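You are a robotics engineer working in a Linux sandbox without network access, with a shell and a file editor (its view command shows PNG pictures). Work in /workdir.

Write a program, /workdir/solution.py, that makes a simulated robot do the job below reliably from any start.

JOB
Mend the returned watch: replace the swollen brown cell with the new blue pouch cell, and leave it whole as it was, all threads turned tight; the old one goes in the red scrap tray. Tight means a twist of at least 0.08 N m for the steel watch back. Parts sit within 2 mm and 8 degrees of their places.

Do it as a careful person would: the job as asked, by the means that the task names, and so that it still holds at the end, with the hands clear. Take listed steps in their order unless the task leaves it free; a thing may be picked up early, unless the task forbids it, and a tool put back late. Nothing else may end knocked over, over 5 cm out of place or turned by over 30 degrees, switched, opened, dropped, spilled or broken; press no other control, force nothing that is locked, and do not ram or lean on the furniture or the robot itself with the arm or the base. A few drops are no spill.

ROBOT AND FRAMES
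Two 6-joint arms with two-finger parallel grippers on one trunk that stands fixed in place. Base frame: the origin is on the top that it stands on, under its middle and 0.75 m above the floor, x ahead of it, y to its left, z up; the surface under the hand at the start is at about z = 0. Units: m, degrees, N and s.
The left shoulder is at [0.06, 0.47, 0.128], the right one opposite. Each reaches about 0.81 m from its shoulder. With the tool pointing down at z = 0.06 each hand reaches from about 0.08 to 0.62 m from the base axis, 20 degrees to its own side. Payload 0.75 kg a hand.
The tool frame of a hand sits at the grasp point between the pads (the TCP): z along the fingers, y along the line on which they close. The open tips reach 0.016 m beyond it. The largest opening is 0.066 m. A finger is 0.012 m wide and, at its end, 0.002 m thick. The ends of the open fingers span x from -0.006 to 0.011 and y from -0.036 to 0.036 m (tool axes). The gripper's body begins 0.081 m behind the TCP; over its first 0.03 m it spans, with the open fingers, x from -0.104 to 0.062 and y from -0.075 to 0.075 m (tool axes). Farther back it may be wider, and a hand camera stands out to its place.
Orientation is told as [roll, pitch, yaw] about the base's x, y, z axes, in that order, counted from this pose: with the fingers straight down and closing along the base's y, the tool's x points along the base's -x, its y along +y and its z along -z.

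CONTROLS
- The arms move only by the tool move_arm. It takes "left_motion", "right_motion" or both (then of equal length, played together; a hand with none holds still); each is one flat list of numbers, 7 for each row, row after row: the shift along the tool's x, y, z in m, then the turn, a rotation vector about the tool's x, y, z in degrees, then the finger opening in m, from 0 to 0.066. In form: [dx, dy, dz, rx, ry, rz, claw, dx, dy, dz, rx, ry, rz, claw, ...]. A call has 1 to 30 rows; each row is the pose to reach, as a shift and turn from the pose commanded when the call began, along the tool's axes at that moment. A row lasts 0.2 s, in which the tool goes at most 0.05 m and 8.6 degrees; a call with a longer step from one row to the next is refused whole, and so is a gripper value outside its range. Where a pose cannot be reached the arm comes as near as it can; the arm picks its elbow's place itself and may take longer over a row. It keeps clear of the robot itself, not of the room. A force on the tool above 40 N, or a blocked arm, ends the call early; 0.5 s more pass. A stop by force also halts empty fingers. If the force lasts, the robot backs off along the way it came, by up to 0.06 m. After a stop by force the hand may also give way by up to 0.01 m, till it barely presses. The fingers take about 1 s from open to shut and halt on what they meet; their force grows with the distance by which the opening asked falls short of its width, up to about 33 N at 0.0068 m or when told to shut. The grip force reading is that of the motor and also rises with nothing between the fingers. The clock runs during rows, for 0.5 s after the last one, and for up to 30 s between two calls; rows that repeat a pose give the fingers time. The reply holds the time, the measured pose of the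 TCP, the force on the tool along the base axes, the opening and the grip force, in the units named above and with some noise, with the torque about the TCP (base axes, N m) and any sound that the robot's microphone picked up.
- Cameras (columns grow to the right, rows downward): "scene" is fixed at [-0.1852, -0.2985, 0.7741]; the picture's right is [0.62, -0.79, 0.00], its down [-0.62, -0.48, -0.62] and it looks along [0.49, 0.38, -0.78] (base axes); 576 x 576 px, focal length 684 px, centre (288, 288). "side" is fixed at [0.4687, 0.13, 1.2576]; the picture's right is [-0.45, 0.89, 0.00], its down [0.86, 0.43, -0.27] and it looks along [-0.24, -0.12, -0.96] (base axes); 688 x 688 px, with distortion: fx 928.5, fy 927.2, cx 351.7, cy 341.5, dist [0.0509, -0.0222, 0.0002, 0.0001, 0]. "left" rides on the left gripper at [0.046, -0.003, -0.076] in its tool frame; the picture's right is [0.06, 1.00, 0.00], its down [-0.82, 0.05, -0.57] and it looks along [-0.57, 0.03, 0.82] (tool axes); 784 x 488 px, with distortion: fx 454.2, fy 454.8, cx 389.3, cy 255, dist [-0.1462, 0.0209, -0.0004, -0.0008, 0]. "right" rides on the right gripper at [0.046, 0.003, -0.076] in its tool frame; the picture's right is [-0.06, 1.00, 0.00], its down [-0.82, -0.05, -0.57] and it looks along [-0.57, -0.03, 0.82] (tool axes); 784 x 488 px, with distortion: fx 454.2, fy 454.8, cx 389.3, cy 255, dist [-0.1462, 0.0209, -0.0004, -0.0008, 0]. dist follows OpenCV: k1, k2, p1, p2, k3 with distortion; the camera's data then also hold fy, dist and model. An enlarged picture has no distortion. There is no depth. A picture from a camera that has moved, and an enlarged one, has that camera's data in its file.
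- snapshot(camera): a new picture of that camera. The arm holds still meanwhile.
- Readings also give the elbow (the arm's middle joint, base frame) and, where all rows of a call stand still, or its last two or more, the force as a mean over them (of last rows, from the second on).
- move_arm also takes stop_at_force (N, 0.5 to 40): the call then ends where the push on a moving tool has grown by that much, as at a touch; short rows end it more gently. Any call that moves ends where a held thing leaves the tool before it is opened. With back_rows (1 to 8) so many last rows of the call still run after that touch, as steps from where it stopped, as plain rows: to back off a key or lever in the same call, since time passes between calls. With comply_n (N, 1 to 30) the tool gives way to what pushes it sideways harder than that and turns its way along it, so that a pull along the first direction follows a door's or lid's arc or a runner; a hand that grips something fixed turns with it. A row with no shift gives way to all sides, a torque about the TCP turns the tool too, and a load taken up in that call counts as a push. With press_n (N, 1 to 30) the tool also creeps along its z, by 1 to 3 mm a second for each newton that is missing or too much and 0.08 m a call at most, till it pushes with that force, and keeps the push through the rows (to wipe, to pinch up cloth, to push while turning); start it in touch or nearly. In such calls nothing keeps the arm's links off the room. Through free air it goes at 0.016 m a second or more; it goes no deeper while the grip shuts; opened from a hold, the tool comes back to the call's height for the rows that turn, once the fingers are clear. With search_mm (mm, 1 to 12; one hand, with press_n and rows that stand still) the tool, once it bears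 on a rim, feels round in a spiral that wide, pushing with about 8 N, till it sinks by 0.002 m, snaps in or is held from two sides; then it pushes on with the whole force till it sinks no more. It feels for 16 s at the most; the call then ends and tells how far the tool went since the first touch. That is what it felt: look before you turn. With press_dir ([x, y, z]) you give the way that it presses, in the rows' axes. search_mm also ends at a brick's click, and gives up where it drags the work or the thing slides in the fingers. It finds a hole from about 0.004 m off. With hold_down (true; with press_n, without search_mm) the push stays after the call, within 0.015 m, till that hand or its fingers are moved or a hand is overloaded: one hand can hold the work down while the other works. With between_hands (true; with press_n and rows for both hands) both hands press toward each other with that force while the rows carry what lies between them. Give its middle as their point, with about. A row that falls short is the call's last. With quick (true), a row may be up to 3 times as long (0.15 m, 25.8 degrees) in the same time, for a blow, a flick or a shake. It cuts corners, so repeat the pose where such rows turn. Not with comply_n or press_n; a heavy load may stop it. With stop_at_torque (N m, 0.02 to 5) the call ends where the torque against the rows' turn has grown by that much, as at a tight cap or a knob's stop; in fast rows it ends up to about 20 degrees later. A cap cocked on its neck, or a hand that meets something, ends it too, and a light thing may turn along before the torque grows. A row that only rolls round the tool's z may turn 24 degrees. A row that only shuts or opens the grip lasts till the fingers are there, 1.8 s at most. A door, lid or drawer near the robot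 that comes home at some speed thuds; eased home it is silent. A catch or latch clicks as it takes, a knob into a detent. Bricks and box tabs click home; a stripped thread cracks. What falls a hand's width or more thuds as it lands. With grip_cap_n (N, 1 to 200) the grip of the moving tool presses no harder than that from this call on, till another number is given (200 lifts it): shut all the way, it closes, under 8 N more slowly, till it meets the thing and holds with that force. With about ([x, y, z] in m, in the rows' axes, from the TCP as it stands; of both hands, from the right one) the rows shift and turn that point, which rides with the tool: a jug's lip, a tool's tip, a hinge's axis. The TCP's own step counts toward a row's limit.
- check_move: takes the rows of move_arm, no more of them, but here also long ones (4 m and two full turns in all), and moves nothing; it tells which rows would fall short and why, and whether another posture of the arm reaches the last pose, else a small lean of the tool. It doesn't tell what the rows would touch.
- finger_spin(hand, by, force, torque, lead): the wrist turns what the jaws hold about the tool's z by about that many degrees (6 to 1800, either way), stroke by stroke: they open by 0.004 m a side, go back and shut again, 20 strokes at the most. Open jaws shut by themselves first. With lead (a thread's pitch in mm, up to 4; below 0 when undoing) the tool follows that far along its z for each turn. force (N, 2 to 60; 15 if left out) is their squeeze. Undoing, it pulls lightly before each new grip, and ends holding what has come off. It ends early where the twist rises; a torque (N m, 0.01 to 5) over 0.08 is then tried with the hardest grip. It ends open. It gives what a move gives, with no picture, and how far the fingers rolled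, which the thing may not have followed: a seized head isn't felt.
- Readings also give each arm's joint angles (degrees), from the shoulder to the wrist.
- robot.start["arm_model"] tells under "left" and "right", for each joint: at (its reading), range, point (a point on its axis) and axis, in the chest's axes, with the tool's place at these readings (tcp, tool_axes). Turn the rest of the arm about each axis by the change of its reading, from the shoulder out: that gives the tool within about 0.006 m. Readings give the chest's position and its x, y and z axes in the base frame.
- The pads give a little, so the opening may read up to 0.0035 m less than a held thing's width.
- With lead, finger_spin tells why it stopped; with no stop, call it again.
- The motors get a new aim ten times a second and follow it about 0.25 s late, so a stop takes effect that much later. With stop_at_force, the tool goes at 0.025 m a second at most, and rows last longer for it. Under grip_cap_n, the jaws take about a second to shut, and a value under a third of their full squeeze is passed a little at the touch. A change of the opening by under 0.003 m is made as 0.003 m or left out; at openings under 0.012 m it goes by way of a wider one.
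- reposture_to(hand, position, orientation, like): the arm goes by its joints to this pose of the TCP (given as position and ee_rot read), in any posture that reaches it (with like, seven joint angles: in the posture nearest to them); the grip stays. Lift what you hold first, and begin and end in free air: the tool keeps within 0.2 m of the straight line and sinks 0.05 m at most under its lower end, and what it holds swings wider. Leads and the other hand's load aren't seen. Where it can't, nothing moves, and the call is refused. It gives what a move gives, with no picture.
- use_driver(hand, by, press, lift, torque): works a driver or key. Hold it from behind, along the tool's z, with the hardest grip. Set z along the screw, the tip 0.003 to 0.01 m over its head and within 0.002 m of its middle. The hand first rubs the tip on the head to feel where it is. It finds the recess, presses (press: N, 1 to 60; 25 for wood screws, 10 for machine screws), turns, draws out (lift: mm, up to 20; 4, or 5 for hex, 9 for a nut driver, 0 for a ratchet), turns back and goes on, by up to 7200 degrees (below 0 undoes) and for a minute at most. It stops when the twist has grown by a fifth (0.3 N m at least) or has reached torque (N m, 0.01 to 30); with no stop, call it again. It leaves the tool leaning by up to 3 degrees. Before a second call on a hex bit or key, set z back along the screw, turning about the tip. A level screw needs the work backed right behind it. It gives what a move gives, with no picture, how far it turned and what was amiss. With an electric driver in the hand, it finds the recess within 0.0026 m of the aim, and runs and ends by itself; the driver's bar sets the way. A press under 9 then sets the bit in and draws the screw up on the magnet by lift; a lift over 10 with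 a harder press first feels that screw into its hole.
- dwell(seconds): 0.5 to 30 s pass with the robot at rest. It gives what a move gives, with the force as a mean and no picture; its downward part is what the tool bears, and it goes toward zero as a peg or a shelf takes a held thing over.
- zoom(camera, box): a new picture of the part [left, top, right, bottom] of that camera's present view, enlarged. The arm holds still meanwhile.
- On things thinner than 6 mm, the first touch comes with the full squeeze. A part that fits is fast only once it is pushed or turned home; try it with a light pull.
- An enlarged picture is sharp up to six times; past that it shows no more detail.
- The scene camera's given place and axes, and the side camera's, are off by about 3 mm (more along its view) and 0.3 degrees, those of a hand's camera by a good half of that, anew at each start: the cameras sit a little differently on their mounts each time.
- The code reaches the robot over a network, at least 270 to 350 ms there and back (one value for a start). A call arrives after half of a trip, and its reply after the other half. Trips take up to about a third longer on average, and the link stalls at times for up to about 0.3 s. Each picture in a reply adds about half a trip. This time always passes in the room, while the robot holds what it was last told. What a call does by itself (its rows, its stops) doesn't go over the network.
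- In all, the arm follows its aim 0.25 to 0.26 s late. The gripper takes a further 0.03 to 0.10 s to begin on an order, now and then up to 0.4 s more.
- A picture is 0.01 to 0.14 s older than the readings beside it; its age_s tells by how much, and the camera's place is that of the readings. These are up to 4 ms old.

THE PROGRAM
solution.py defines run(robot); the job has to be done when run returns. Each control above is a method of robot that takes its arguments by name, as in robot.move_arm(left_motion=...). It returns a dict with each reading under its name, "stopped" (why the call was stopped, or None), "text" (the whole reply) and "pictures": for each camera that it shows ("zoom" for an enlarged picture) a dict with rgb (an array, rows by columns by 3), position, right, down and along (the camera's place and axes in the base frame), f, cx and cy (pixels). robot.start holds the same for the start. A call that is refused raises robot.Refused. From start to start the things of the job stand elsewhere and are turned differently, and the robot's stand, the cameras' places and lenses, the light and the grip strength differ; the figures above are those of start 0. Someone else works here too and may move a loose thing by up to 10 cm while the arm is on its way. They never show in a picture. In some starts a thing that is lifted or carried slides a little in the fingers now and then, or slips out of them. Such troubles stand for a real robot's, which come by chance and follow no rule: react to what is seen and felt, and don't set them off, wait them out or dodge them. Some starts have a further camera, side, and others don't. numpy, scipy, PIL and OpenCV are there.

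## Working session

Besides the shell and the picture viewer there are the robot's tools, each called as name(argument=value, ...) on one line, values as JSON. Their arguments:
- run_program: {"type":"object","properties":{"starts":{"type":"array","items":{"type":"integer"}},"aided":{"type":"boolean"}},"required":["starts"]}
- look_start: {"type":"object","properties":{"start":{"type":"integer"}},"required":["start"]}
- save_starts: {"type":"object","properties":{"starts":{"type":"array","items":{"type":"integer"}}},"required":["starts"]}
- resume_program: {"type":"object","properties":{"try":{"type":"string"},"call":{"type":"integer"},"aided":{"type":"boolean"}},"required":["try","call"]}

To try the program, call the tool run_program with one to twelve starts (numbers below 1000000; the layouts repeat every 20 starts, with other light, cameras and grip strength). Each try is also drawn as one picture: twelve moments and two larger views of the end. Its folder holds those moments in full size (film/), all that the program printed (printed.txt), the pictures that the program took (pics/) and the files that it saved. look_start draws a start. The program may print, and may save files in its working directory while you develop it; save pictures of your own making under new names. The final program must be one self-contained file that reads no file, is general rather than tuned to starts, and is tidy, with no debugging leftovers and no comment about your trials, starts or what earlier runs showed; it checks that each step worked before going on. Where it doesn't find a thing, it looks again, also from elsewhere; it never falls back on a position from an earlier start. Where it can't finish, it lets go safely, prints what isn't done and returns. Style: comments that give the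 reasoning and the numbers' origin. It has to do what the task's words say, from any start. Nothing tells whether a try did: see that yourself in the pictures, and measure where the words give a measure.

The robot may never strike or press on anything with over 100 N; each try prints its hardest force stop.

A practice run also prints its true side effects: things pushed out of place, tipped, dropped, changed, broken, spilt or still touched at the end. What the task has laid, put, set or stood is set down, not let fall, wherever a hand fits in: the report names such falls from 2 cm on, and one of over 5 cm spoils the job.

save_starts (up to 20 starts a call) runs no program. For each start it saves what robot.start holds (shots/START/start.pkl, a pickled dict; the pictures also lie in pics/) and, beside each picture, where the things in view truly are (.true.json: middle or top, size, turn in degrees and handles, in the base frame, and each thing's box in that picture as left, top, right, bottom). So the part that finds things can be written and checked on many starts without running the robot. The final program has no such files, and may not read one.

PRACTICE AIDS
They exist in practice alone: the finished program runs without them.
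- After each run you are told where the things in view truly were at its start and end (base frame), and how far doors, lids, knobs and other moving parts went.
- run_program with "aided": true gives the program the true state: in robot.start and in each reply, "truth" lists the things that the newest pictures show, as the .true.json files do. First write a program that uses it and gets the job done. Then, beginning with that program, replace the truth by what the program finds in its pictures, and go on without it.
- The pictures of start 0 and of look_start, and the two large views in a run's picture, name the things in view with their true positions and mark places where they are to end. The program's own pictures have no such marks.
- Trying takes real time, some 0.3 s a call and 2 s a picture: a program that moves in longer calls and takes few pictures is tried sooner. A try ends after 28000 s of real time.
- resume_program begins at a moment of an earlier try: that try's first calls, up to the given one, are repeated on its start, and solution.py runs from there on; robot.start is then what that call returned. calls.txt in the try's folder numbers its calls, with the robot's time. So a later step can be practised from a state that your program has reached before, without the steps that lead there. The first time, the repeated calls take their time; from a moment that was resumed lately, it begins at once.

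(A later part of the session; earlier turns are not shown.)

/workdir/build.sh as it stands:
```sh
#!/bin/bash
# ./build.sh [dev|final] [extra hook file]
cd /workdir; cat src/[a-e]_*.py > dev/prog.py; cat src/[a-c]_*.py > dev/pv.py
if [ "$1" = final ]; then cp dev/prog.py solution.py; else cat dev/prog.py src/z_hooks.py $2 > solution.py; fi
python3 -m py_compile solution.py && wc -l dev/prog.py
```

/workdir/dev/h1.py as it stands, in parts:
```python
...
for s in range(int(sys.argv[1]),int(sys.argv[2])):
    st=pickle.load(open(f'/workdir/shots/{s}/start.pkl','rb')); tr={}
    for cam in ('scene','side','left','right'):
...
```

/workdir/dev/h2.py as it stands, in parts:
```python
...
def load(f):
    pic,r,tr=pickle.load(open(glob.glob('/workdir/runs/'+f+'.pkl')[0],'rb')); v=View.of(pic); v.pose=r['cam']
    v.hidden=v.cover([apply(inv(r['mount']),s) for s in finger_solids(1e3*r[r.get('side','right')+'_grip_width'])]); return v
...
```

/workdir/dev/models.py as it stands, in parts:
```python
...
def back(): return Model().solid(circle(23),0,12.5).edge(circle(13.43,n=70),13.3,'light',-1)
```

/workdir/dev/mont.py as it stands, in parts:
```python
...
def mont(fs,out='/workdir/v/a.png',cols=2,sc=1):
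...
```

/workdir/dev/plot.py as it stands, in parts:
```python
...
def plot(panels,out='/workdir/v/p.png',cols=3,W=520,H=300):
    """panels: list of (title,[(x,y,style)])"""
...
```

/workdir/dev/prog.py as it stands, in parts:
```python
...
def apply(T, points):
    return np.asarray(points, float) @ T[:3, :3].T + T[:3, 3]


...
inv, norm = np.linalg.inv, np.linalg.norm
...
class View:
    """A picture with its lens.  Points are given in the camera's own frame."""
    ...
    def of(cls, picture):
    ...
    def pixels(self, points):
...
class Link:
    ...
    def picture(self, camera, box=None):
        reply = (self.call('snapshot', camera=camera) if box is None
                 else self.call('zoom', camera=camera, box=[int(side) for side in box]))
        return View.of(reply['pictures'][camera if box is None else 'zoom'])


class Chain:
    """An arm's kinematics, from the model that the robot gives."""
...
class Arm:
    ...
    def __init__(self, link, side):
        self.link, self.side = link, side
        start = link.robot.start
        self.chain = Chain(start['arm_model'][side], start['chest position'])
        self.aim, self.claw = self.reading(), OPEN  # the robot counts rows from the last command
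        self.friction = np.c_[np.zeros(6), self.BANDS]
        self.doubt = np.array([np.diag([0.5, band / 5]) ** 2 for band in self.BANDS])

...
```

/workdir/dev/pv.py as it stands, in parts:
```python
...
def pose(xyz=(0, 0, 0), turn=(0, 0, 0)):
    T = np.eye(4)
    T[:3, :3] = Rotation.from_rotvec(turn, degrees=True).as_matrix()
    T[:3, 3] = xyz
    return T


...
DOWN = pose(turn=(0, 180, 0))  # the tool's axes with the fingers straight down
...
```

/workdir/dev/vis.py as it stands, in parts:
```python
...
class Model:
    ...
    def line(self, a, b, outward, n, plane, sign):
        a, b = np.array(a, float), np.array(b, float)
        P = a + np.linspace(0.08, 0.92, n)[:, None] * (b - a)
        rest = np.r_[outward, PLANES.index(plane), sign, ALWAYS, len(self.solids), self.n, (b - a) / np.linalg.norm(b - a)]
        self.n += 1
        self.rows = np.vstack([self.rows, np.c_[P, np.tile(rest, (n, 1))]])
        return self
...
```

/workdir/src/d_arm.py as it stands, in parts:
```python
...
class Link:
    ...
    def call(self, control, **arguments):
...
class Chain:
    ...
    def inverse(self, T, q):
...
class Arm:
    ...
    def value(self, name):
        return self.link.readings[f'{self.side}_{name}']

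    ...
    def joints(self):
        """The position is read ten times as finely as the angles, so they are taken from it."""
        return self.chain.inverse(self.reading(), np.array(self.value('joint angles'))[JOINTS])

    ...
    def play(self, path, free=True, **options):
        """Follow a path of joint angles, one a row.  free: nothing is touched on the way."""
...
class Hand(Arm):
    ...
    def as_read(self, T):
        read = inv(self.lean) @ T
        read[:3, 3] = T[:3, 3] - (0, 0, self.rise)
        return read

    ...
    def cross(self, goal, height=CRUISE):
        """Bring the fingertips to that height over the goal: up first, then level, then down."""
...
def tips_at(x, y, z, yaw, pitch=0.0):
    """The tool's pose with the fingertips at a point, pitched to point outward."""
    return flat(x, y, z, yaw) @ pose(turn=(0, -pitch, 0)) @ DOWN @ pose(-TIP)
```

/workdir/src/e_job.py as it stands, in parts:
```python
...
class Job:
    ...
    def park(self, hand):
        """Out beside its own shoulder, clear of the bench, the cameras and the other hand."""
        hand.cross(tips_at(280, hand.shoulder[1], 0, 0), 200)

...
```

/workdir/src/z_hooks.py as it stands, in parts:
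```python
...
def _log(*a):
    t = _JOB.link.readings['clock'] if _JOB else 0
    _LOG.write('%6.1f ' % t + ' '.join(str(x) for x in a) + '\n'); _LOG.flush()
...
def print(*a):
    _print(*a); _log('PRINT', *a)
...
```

View /workdir/v/a.png

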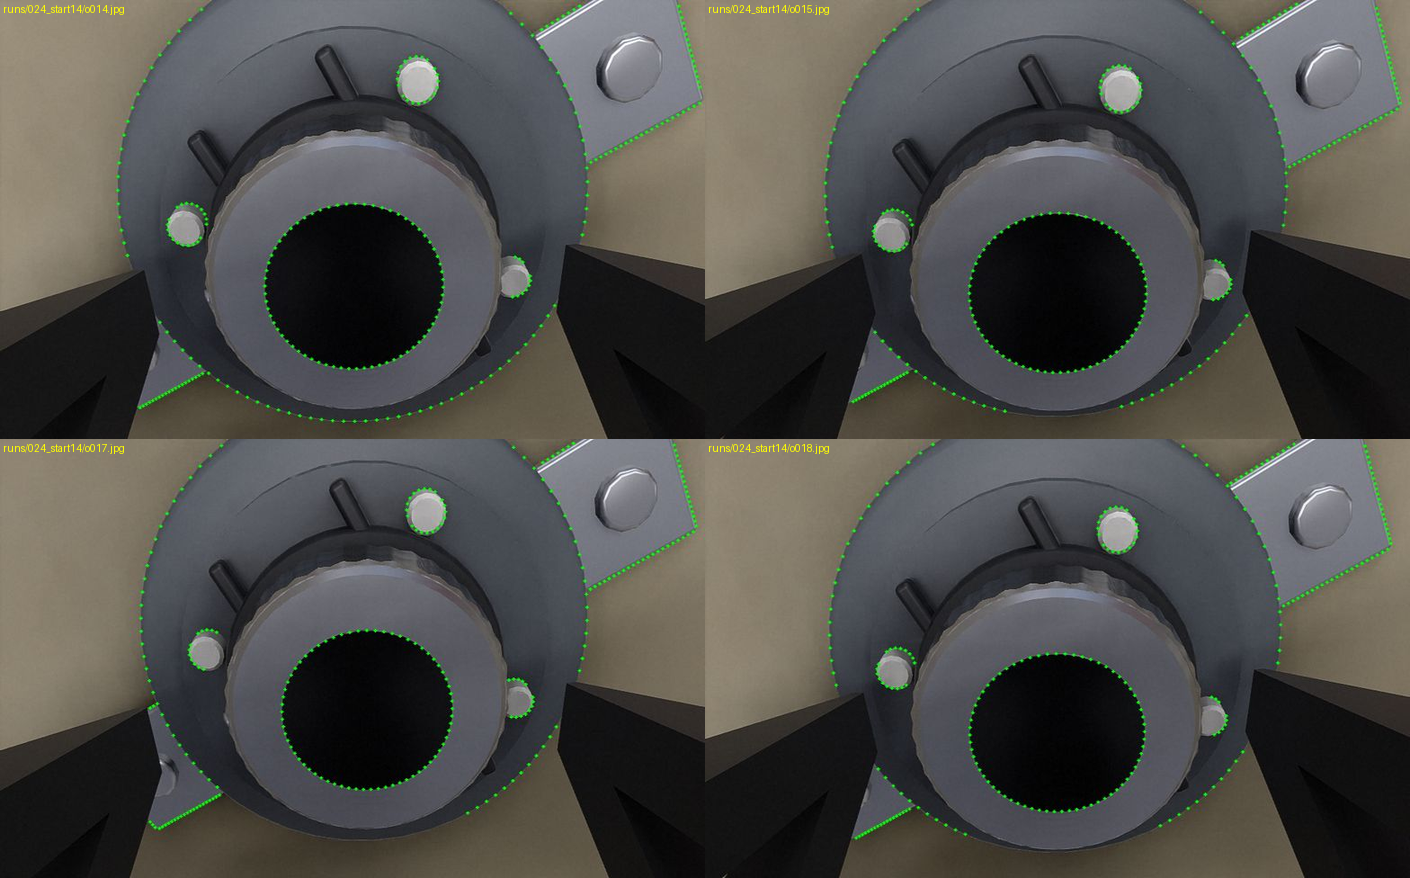

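```bash
cd /workdir
cat > src/x_id.py <<'E'

def run(robot):
    global _LOG, _JOB, _T0
    _T0 = time.time(); _LOG = open('log.txt', 'w'); J = _JOB = Job(robot); rng = np.random.default_rng(1)
    J.park(J.left); h = J.right; J.park(h)
    p, r = list(h.value('position')), list(h.value('ee_rot'))
    rep = J.link.call('reposture_to', hand='right', position=p, orientation=r); _log(rep['text'][-300:], p, r, h.value('position'), h.value('ee_rot'))
    h.aim = pose(1e3*np.array(p), Rotation.from_euler('xyz', r, degrees=True).as_rotvec(degrees=True)) @ DOWN
    h.friction[:, 0] = 0; h.doubt[:, 0, 0] = .5
    for x, y, yaw in (60, -290, 90), (150, -170, 60), (170, 30, 90), (300, -60, 0):
        h.cross(tips_at(x, y, 0, yaw), 70)
        _log('AT', x, y, len(_REC))
        for k in range(36):
            q = h.joints(); home = h.chain.inverse(h.as_read(tips_at(x, y, 70, yaw)), q)
            dq = rng.choice([0, .1, .2, .4, .8], 6) * np.where(np.abs(home - q) > .6, np.sign(home - q), rng.choice([-1, 1], 6))
            h.friction[:, 1] = h.BANDS
            h.play([q + dq * (i + 1) / n for n in [1 if k % 2 else 3] for i in range(n)])
            _REC[-1]['dq'] = dq; _REC[-1]['rows'] = 1 if k % 2 else 3
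    pickle.dump(_REC, open('rec.pkl', 'wb')); _log('END real %.0f' % (time.time() - _T0))
E
./build.sh dev src/x_id.py
```

```text
1203 dev/prog.py
```

run_program(starts=[14,2,7], aided=true)

```text
start 14: the program ran to its end; ended at 322 s after 174 calls; force stops 0; side effects: none; picture: runs/025_start14/film.png
truly, at the start (base frame, m): blue pouch cell middle [0.134, -0.18, 0.015], turned -98.0 degrees; round watch case middle [0.27, -0.02, 0.019], turned -90.0 degrees; steel watch back middle [0.27, -0.02, 0.026], turned -90.0 degrees; red scrap tray top [0.2, 0.158, 0.004], turned -68.0 degrees; red scrap tray middle [0.2, 0.158, 0.013], turned -68.0 degrees; repair leaflet middle [0.517, -0.111, 0.133], turned -101.0 degrees; small blue parts rest middle [0.149, -0.238, 0.006], turned -98.0 degrees
truly, at the end (base frame, m): blue pouch cell middle [0.134, -0.18, 0.015], turned -98.0 degrees; round watch case middle [0.27, -0.02, 0.019], turned -90.0 degrees; steel watch back middle [0.27, -0.02, 0.026], turned -90.0 degrees; red scrap tray top [0.2, 0.158, 0.004], turned -68.0 degrees; repair leaflet middle [0.517, -0.111, 0.133], turned -101.0 degrees; red scrap tray middle [0.2, 0.158, 0.013], turned -68.0 degrees; small blue parts rest middle [0.149, -0.238, 0.006], turned -98.0 degrees

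start 2: the program crashed; ended at 35 s after 17 calls; force stops 0; side effects: none; picture: runs/025_start2/film.png
truly, at the start (base frame, m): blue pouch cell middle [0.155, -0.094, 0.015], turned -110.0 degrees; round watch case middle [0.17, 0.03, 0.019], turned -90.0 degrees; steel watch back middle [0.17, 0.03, 0.026], turned -90.0 degrees; red scrap tray top [0.093, 0.171, 0.004], turned -70.0 degrees; repair leaflet middle [0.411, 0.013, 0.133], turned -107.0 degrees; small blue parts rest middle [0.157, -0.154, 0.006], turned -110.0 degrees; red scrap tray middle [0.093, 0.171, 0.013], turned -70.0 degrees
truly, at the end (base frame, m): blue pouch cell middle [0.155, -0.094, 0.015], turned -110.0 degrees; round watch case middle [0.17, 0.03, 0.019], turned -90.0 degrees; steel watch back middle [0.17, 0.03, 0.026], turned -90.0 degrees; red scrap tray top [0.093, 0.171, 0.004], turned -70.0 degrees; small blue parts rest middle [0.157, -0.154, 0.006], turned -110.0 degrees; red scrap tray middle [0.093, 0.171, 0.013], turned -70.0 degrees
Traceback (most recent call last):
  File "solution.py", line 1280, in run
    h.cross(tips_at(x, y, 0, yaw), 70)
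    ~~~~~~~^^^^^^^^^^^^^^^^^^^^^^^^^^^
  File "solution.py", line 679, in cross
    self.move(end, 150)
    ~~~~~~~~~^^^^^^^^^^
  File "solution.py", line 1221, in g
    r = f(self, *a, **k)
  File "solution.py", line 662, in move
    self.glide(self.as_read(goal), speed, free)
    ~~~~~~~~~~^^^^^^^^^^^^^^^^^^^^^^^^^^^^^^^^^
  File "solution.py", line 578, in glide
    self.play(path[1:], free)
    ~~~~~~~~~^^^^^^^^^^^^^^^^
  File "solution.py", line 549, in play
    stopped = self.send(aims + aims[-1:] * 2, **options)
  File "solution.py", line 646, in send
    raise Trouble(f'the {self.side} hand was stopped: {stopped}')
<run_path>.Trouble: the right hand was stopped: stopped in row 5 (right hand): the arm was blocked (upper arm on something outside); the commanded pose is now the measured one

start 7: the program ran to its end; ended at 301 s after 167 calls; force stops 0; side effects: none; picture: runs/025_start7/film.png
truly, at the start (base frame, m): blue pouch cell middle [0.001, -0.201, 0.015], turned -76.0 degrees; round watch case middle [0.12, -0.07, 0.019], turned -90.0 degrees; steel watch back middle [0.12, -0.07, 0.026], turned -90.0 degrees; red scrap tray top [0.12, 0.128, 0.004], turned -72.0 degrees; repair leaflet middle [0.374, -0.084, 0.133], turned -94.0 degrees; small blue parts rest middle [0.036, -0.25, 0.006], turned -76.0 degrees
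truly, at the end (base frame, m): blue pouch cell middle [0.001, -0.201, 0.015], turned -76.0 degrees; round watch case middle [0.12, -0.07, 0.019], turned -90.0 degrees; steel watch back middle [0.12, -0.07, 0.026], turned -90.0 degrees; red scrap tray top [0.12, 0.128, 0.004], turned -72.0 degrees; repair leaflet middle [0.397, -0.093, 0.133], turned -96.0 degrees; red scrap tray middle [0.12, 0.128, 0.013], turned -72.0 degrees; small blue parts rest middle [0.036, -0.25, 0.006], turned -76.0 degrees
```

```bash
cd /workdir; for s in 14 2 7; do cut -c1-330 runs/025_start$s/log.txt | grep -v '^ *$' | tail -22; done; cat dev/plot.py
```

```text
  13.4 PARK right real 7
  22.8   move r [ 284. -471.  266.] err [ 0.8  -0.6   0.07] F [10.0, 0.3, 5.0] sag [ 0.71  0.34 -0.24] [0.2  1.02 0.5 ]
  24.9   move r [ 282. -469.  215.] err [-0.5  0.9 -0.7] F [9.2, 0.1, 6.9] sag [ 0.68  0.31 -0.3 ] [0.2  1.02 0.5 ]
  26.0 -0.8, 3.6]
right_ft_torque: [0.04, -0.16, -0.01]
right_grip_width: 0.0661
right_grasp_force: 0.1
right_joint angles: [0.0, -25.7, 0.0, 117.5, 0.2, 88.4, -0.1]
right_elbow: [-0.0171, -0.4699, 0.424]
chest position: [0.0, -0.0001, 0.1282]
chest axes: [[1.0, 0.0, 0.0], [0.0, 1.0, 0.0], [0.0, 0.0, 1.0]] [0.2825, -0.4692, 0.2154] [0.2, 0.2, 0.0] [0.2826, -0.4693, 0.2151] [0.2, 0.1, 0.0]
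  37.3   move r [  60. -286.  213.] err [-0.5   0.6  -2.01] F [1.8, -8.4, -7.2] sag [ 0.   -0.52 -0.37] [0.2  0.64 0.48]
  41.9   move r [  60. -287.   87.] err [0.3 0.3 0.8] F [-0.5, 1.5, 6.3] sag [ 0.14 -0.45 -0.36] [0.2  0.65 0.47]
  41.9 AT 60 -290 19
 112.1   move r [ 152. -167.   96.] err [ 0.2   0.2  -1.32] F [-3.4, -10.1, -2.8] sag [ 0.02 -0.9  -0.39] [0.19 1.03 0.49]
 113.6   move r [ 151. -168.   85.] err [-0.2 -0.9 -1.5] F [2.5, 1.7, 6.3] sag [ 0.02 -0.98 -0.41] [0.19 1.03 0.49]
 113.6 AT 150 -170 59
 185.0   move r [169.  34.  84.] err [-0.6  0.5 -1.7] F [-3.4, -18.8, -3.2] sag [-0.07 -1.46 -0.17] [0.2  1.04 0.5 ]
 185.0 AT 170 30 98
 257.2   move r [303. -60.  88.] err [0.2 0.5 1.5] F [10.1, 16.5, 0.8] sag [-0.01 -1.32 -0.45] [0.2  1.05 0.5 ]
 257.2 AT 300 -60 137
 321.7 END real 179
   0.0 PARK left real 0
   8.4   move l [282. 468. 301.] err [-0.6  -1.5  -1.02] F [9.1, -2.2, 6.1] sag [ 0.27  0.52 -0.33] [0.2  1.   0.49]
  12.6   move l [283. 471. 216.] err [0.3 1.1 0.4] F [9.3, -2.0, 6.2] sag [ 0.65  0.31 -0.14] [0.22 1.   0.49]
  12.6 PARK right real 7
  14.2   move r [346. -75. 214.] err [ 0.1   0.2  -2.07] F [-11.1, -15.8, -8.6] sag [ 0.    0.   -0.21] [0.2  1.05 0.51]
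  27.9   move r [ 283. -472.  215.] err [-0.4 -1.7 -1.2] F [9.6, 0.4, 3.6] sag [ 1.31  0.57 -0.54] [0.2  1.03 0.44]
  29.0 6, 0.4, 3.3]
right_ft_torque: [-0.02, 0.02, 0.02]
right_grip_width: 0.0659
right_grasp_force: 0.0
right_joint angles: [-0.7, -25.7, 0.0, 117.5, 0.3, 88.6, -0.7]
right_elbow: [-0.016, -0.4691, 0.4239]
chest position: [0.0002, 0.0, 0.128]
chest axes: [[1.0, 0.0, 0.0], [0.0, 1.0, 0.0], [0.0, 0.0, 1.0]] [0.2826, -0.4717, 0.2149] [0.3, 0.3, -0.1] [0.2823, -0.4718, 0.2147] [0.3, 0.3, -0.1]
  35.3    TEXT right joints allow a turn about the tool's z of: [180.0, -170.0] | the right upper arm leant on something, up to 63 N | hardest press of base, trunk or arm so far: 53 N | stops so far: 1 | stopped in 
   5.8   move l [282. 471. 217.] err [-1.5  0.9  1. ] F [8.6, -0.8, 5.4] sag [ 0.2   0.37 -0.21] [0.18 1.02 0.49]
   5.8 PARK right real 3
   9.4   move r [ 281. -469.  263.] err [-2.1   1.2   0.18] F [10.7, 1.3, 6.3] sag [-0.19  0.12 -0.22] [0.2  1.05 0.49]
  11.5   move r [ 284. -470.  214.] err [ 1.2 -0.6 -1.7] F [-0.6, 0.7, 6.4] sag [-0.07 -0.24 -0.12] [0.2  0.77 0.5 ]
  12.6 9, 3.3]
right_ft_torque: [-0.07, -0.06, 0.0]
right_grip_width: 0.0659
right_grasp_force: 0.1
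right_joint angles: [-0.3, -25.1, 0.0, 117.3, 0.1, 88.6, -0.2]
right_elbow: [-0.013, -0.4701, 0.4249]
chest position: [-0.0001, 0.0001, 0.1281]
chest axes: [[1.0, 0.0, 0.0], [0.0, 1.0, 0.0], [0.0, 0.0, 1.0]] [0.2842, -0.4705, 0.2144] [0.1, 0.7, -0.1] [0.2841, -0.4706, 0.2141] [0.1, 0.7, -0.1]
  23.5   move r [  61. -286.  213.] err [ 1.3   1.4  -1.14] F [0.6, -8.6, -5.2] sag [-0.05 -0.57 -0.2 ] [0.2  0.71 0.46]
  27.9   move r [  60. -288.   87.] err [ 0.4 -0.9  0.6] F [-0.4, 0.0, 7.5] sag [ 0.06 -0.47 -0.26] [0.2  0.71 0.44]
  27.9 AT 60 -290 13
  97.1   move r [ 152. -167.   83.] err [ 0.1  0.6 -2.7] F [-3.8, -10.7, -2.1] sag [-0.01 -0.96 -0.32] [0.18 1.03 0.49]
  97.1 AT 150 -170 52
 167.0   move r [168.  33.  84.] err [-1.5  0.3 -2. ] F [-4.4, -19.5, -2.5] sag [-0.08 -1.16 -0.58] [0.2  1.05 0.5 ]
 167.0 AT 170 30 91
 237.7   move r [301. -58.  89.] err [-2.1  2.4  3. ] F [7.2, 16.4, 1.3] sag [-0.32 -1.28 -0.57] [0.2  1.05 0.5 ]
 237.7 AT 300 -60 130
 300.7 END real 177
import numpy as np, cv2
COL=[(200,0,0),(0,140,0),(0,0,220),(200,120,0),(150,0,150),(0,150,150),(90,90,90)]
def plot(panels,out='/workdir/v/p.png',cols=3,W=520,H=300):
    """panels: list of (title,[(x,y,style)])"""
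    M=np.full((H*((len(panels)+cols-1)//cols),W*cols,3),255,np.uint8)
    for k,(t,ss) in enumerate(panels):
        im=M[H*(k//cols):H*(k//cols+1),W*(k%cols):W*(k%cols+1)]
        X=np.concatenate([np.ravel(s[0]) for s in ss]); Y=np.concatenate([np.ravel(s[1]) for s in ss])
        x0,x1,y0,y1=np.nanmin(X),np.nanmax(X)+1e-9,np.nanmin(Y),np.nanmax(Y)+1e-9
        f=lambda x,y:(int(55+(x-x0)/(x1-x0)*(W-65)),int(H-22-(y-y0)/(y1-y0)*(H-45)))
        for v in np.linspace(0,1,5):
            y=y0+v*(y1-y0); x=x0+v*(x1-x0)
            cv2.line(im,f(x0,y),f(x1,y),(230,230,230)); cv2.putText(im,'%.3g'%y,(2,f(x0,y)[1]+4),0,0.38,(0,0,0))
            cv2.putText(im,'%.3g'%x,(f(x,y0)[0]-18,H-6),0,0.38,(0,0,0))
        if y0<0<y1: cv2.line(im,f(x0,0),f(x1,0),(150,150,150))
        if x0<0<x1: cv2.line(im,f(0,y0),f(0,y1),(150,150,150))
        for j,s in enumerate(ss):
            P=[f(a,b) for a,b in zip(s[0],s[1]) if np.isfinite(a+b)]
            if len(s)>2 and s[2]=='-':
                for a,b in zip(P,P[1:]): cv2.line(im,a,b,COL[j%7],1,cv2.LINE_AA)
            for a in P: cv2.circle(im,a,2,COL[j%7],-1)
        cv2.putText(im,t,(60,14),0,0.45,(0,0,0))
    cv2.imwrite(out,M[...,::-1])
```

View /workdir/runs/025_start2/film.png

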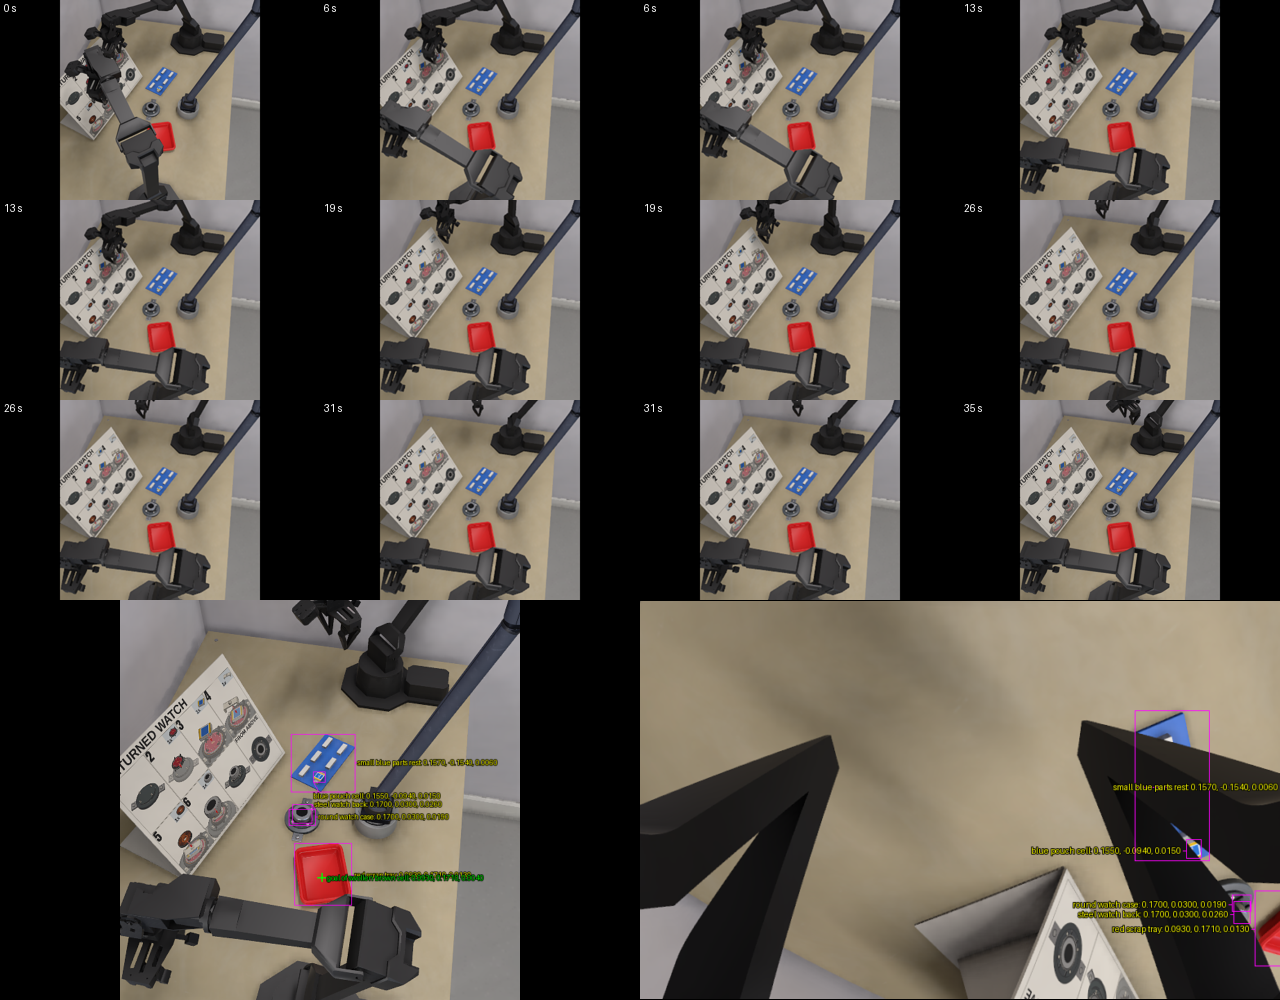

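```bash
cd /workdir; tail -1 runs/025_start2/log.txt | cut -c1-500; cat > dev/h3.py <<'E'
import sys,pickle; sys.path.insert(0,'/workdir/dev')
import numpy as np; from plot import plot
np.set_printoptions(precision=2,suppress=True,linewidth=200)
P=[]
for s in (14,7):
    R=pickle.load(open(f'/workdir/runs/025_start{s}/rec.pkl','rb'))
    segs=[];cur=[]
    for a,b in zip(R,R[1:]):
        if 'dq' in b: cur.append((a,b))
        elif cur: segs.append(cur);cur=[]
    segs.append(cur)
    for j in (0,1,2,3,4,5) if s==14 else (1,2,4):
        P.append((f's{s} j{j} lead vs moved',[([b['q'][j]-a['q'][j] for a,b in g],[b['lead'][j] for a,b in g]) for g in segs[:4 if s==14 else 3]]))
    for g in segs: print(s,g[0][0]['q'],np.mean([b['fr'][:,0] for a,b in g],0))
plot(P)
R=pickle.load(open(f'/workdir/runs/025_start2/rec.pkl','rb')) if 0 else None
E
python3 dev/h3.py
```

```text
  35.3    TEXT right joints allow a turn about the tool's z of: [180.0, -170.0] | the right upper arm leant on something, up to 63 N | hardest press of base, trunk or arm so far: 53 N | stops so far: 1 | stopped in 
14 [ 89.81 -27.2  144.07   0.11  63.17  -0.29] [ 0.02 -0.44 -0.34 -0.01 -0.03 -0.  ]
14 [ 73.17  -1.04 119.92   0.    61.57  13.13] [-0.06 -0.82 -0.38  0.04 -0.06 -0.05]
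14 [ 77.73  35.11  65.49   0.04  79.66 -12.52] [-0.07 -1.51 -0.35  0.07 -0.06 -0.03]
14 [59.17 26.85 78.93  0.5  74.27 59.09] [-0.11 -1.26 -0.46  0.11 -0.04 -0.11]
7 [ 89.84 -27.41 144.23  -0.    63.31  -0.2 ] [ 0.01 -0.45 -0.32 -0.05 -0.06 -0.03]
7 [ 73.2   -0.81 119.87  -0.05  61.19  13.18] [ 0.02 -0.87 -0.36  0.01 -0.09  0.03]
7 [ 77.75  34.87  65.94   0.19  79.27 -12.63] [-0.04 -1.42 -0.57 -0.01  0.11  0.04]
7 [59.7  26.33 79.47  0.   73.5  59.05] [-0.12 -1.26 -0.62 -0.03  0.08  0.12]
```

View /workdir/v/p.png

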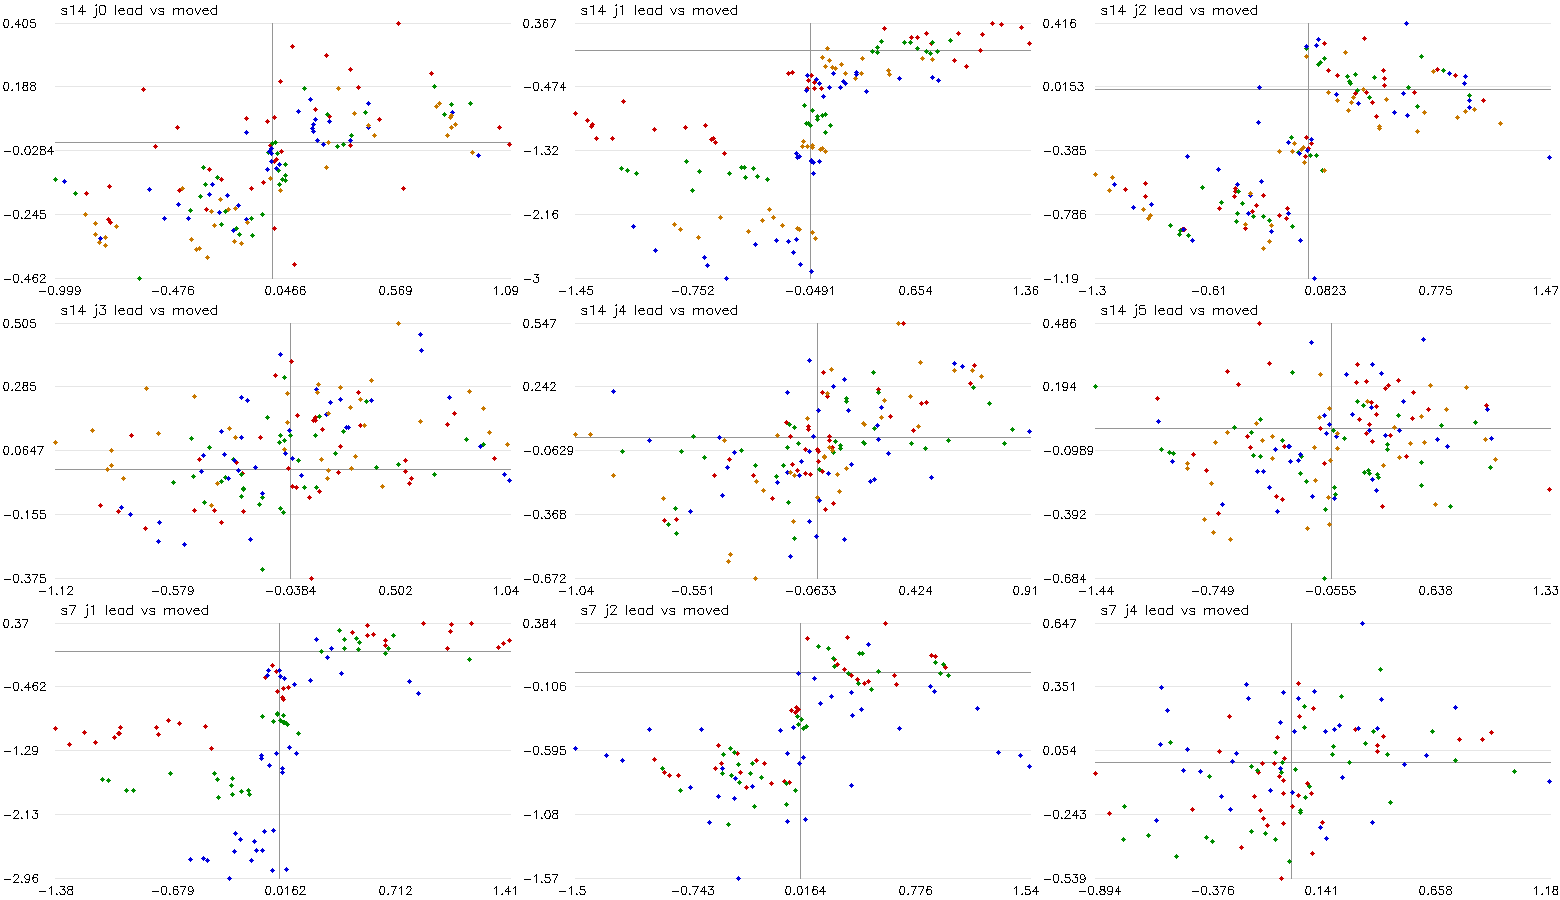

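```bash
cd /workdir; cat > dev/h4.py <<'E'
import sys,pickle; sys.path.insert(0,'/workdir/dev')
from prog import *; from mont import mont
np.set_printoptions(precision=0,suppress=True,linewidth=200)
ims=[]
for s in range(20):
    st=pickle.load(open(f'/workdir/shots/{s}/start.pkl','rb')); v=View.of(st['pictures']['scene'])
    xs=np.arange(-200,800,4.);ys=np.arange(-900,900,4.); Y,X=np.meshgrid(-ys,xs[::-1])
    uv=v.pixels(apply(inv(v.pose),np.dstack([X,Y,0*X]))).astype(np.float32); im=cv2.remap(v.rgb,uv,None,1)
    for y in (-700,-600,600,700): cv2.line(im,(int((900-y)/4),0),(int((900-y)/4),999),(0,255,0))
    for x in (0,600): cv2.line(im,(0,int((800-x)/4)),(999,int((800-x)/4)),(0,255,0))
    cv2.putText(im,str(s),(3,15),0,.6,(255,255,0)); ims.append(im)
mont(ims,cols=4,sc=.85)
c=Chain(st['arm_model']['right'],st['chest position'])
for z in (12,44,90,120,200):
    print(z,[ (r,c.inverse(tips_at(60,-470+r,z,90),np.array([90,10,80,0,90,0.]))[[1,2]].round().astype(int).tolist()) for r in (140,170,200,240,280,340,550)])
E
python3 dev/h4.py
```

```text
12 [(140, [-28, 158]), (170, [-20, 153]), (200, [-14, 147]), (240, [-7, 140]), (280, [0, 132]), (340, [9, 119]), (550, [47, 55])]
44 [(140, [-34, 154]), (170, [-26, 149]), (200, [-19, 144]), (240, [-11, 137]), (280, [-4, 129]), (340, [6, 117]), (550, [45, 52])]
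90 [(140, [-39, 147]), (170, [-32, 143]), (200, [-25, 138]), (240, [-17, 132]), (280, [-9, 124]), (340, [2, 112]), (550, [45, 44])]
120 [(140, [-41, 142]), (170, [-34, 138]), (200, [-27, 134]), (240, [-19, 128]), (280, [-11, 120]), (340, [0, 108]), (550, [45, 37])]
200 [(140, [-42, 127]), (170, [-36, 124]), (200, [-30, 120]), (240, [-22, 114]), (280, [-14, 108]), (340, [-3, 96]), (550, [57, 0])]
```

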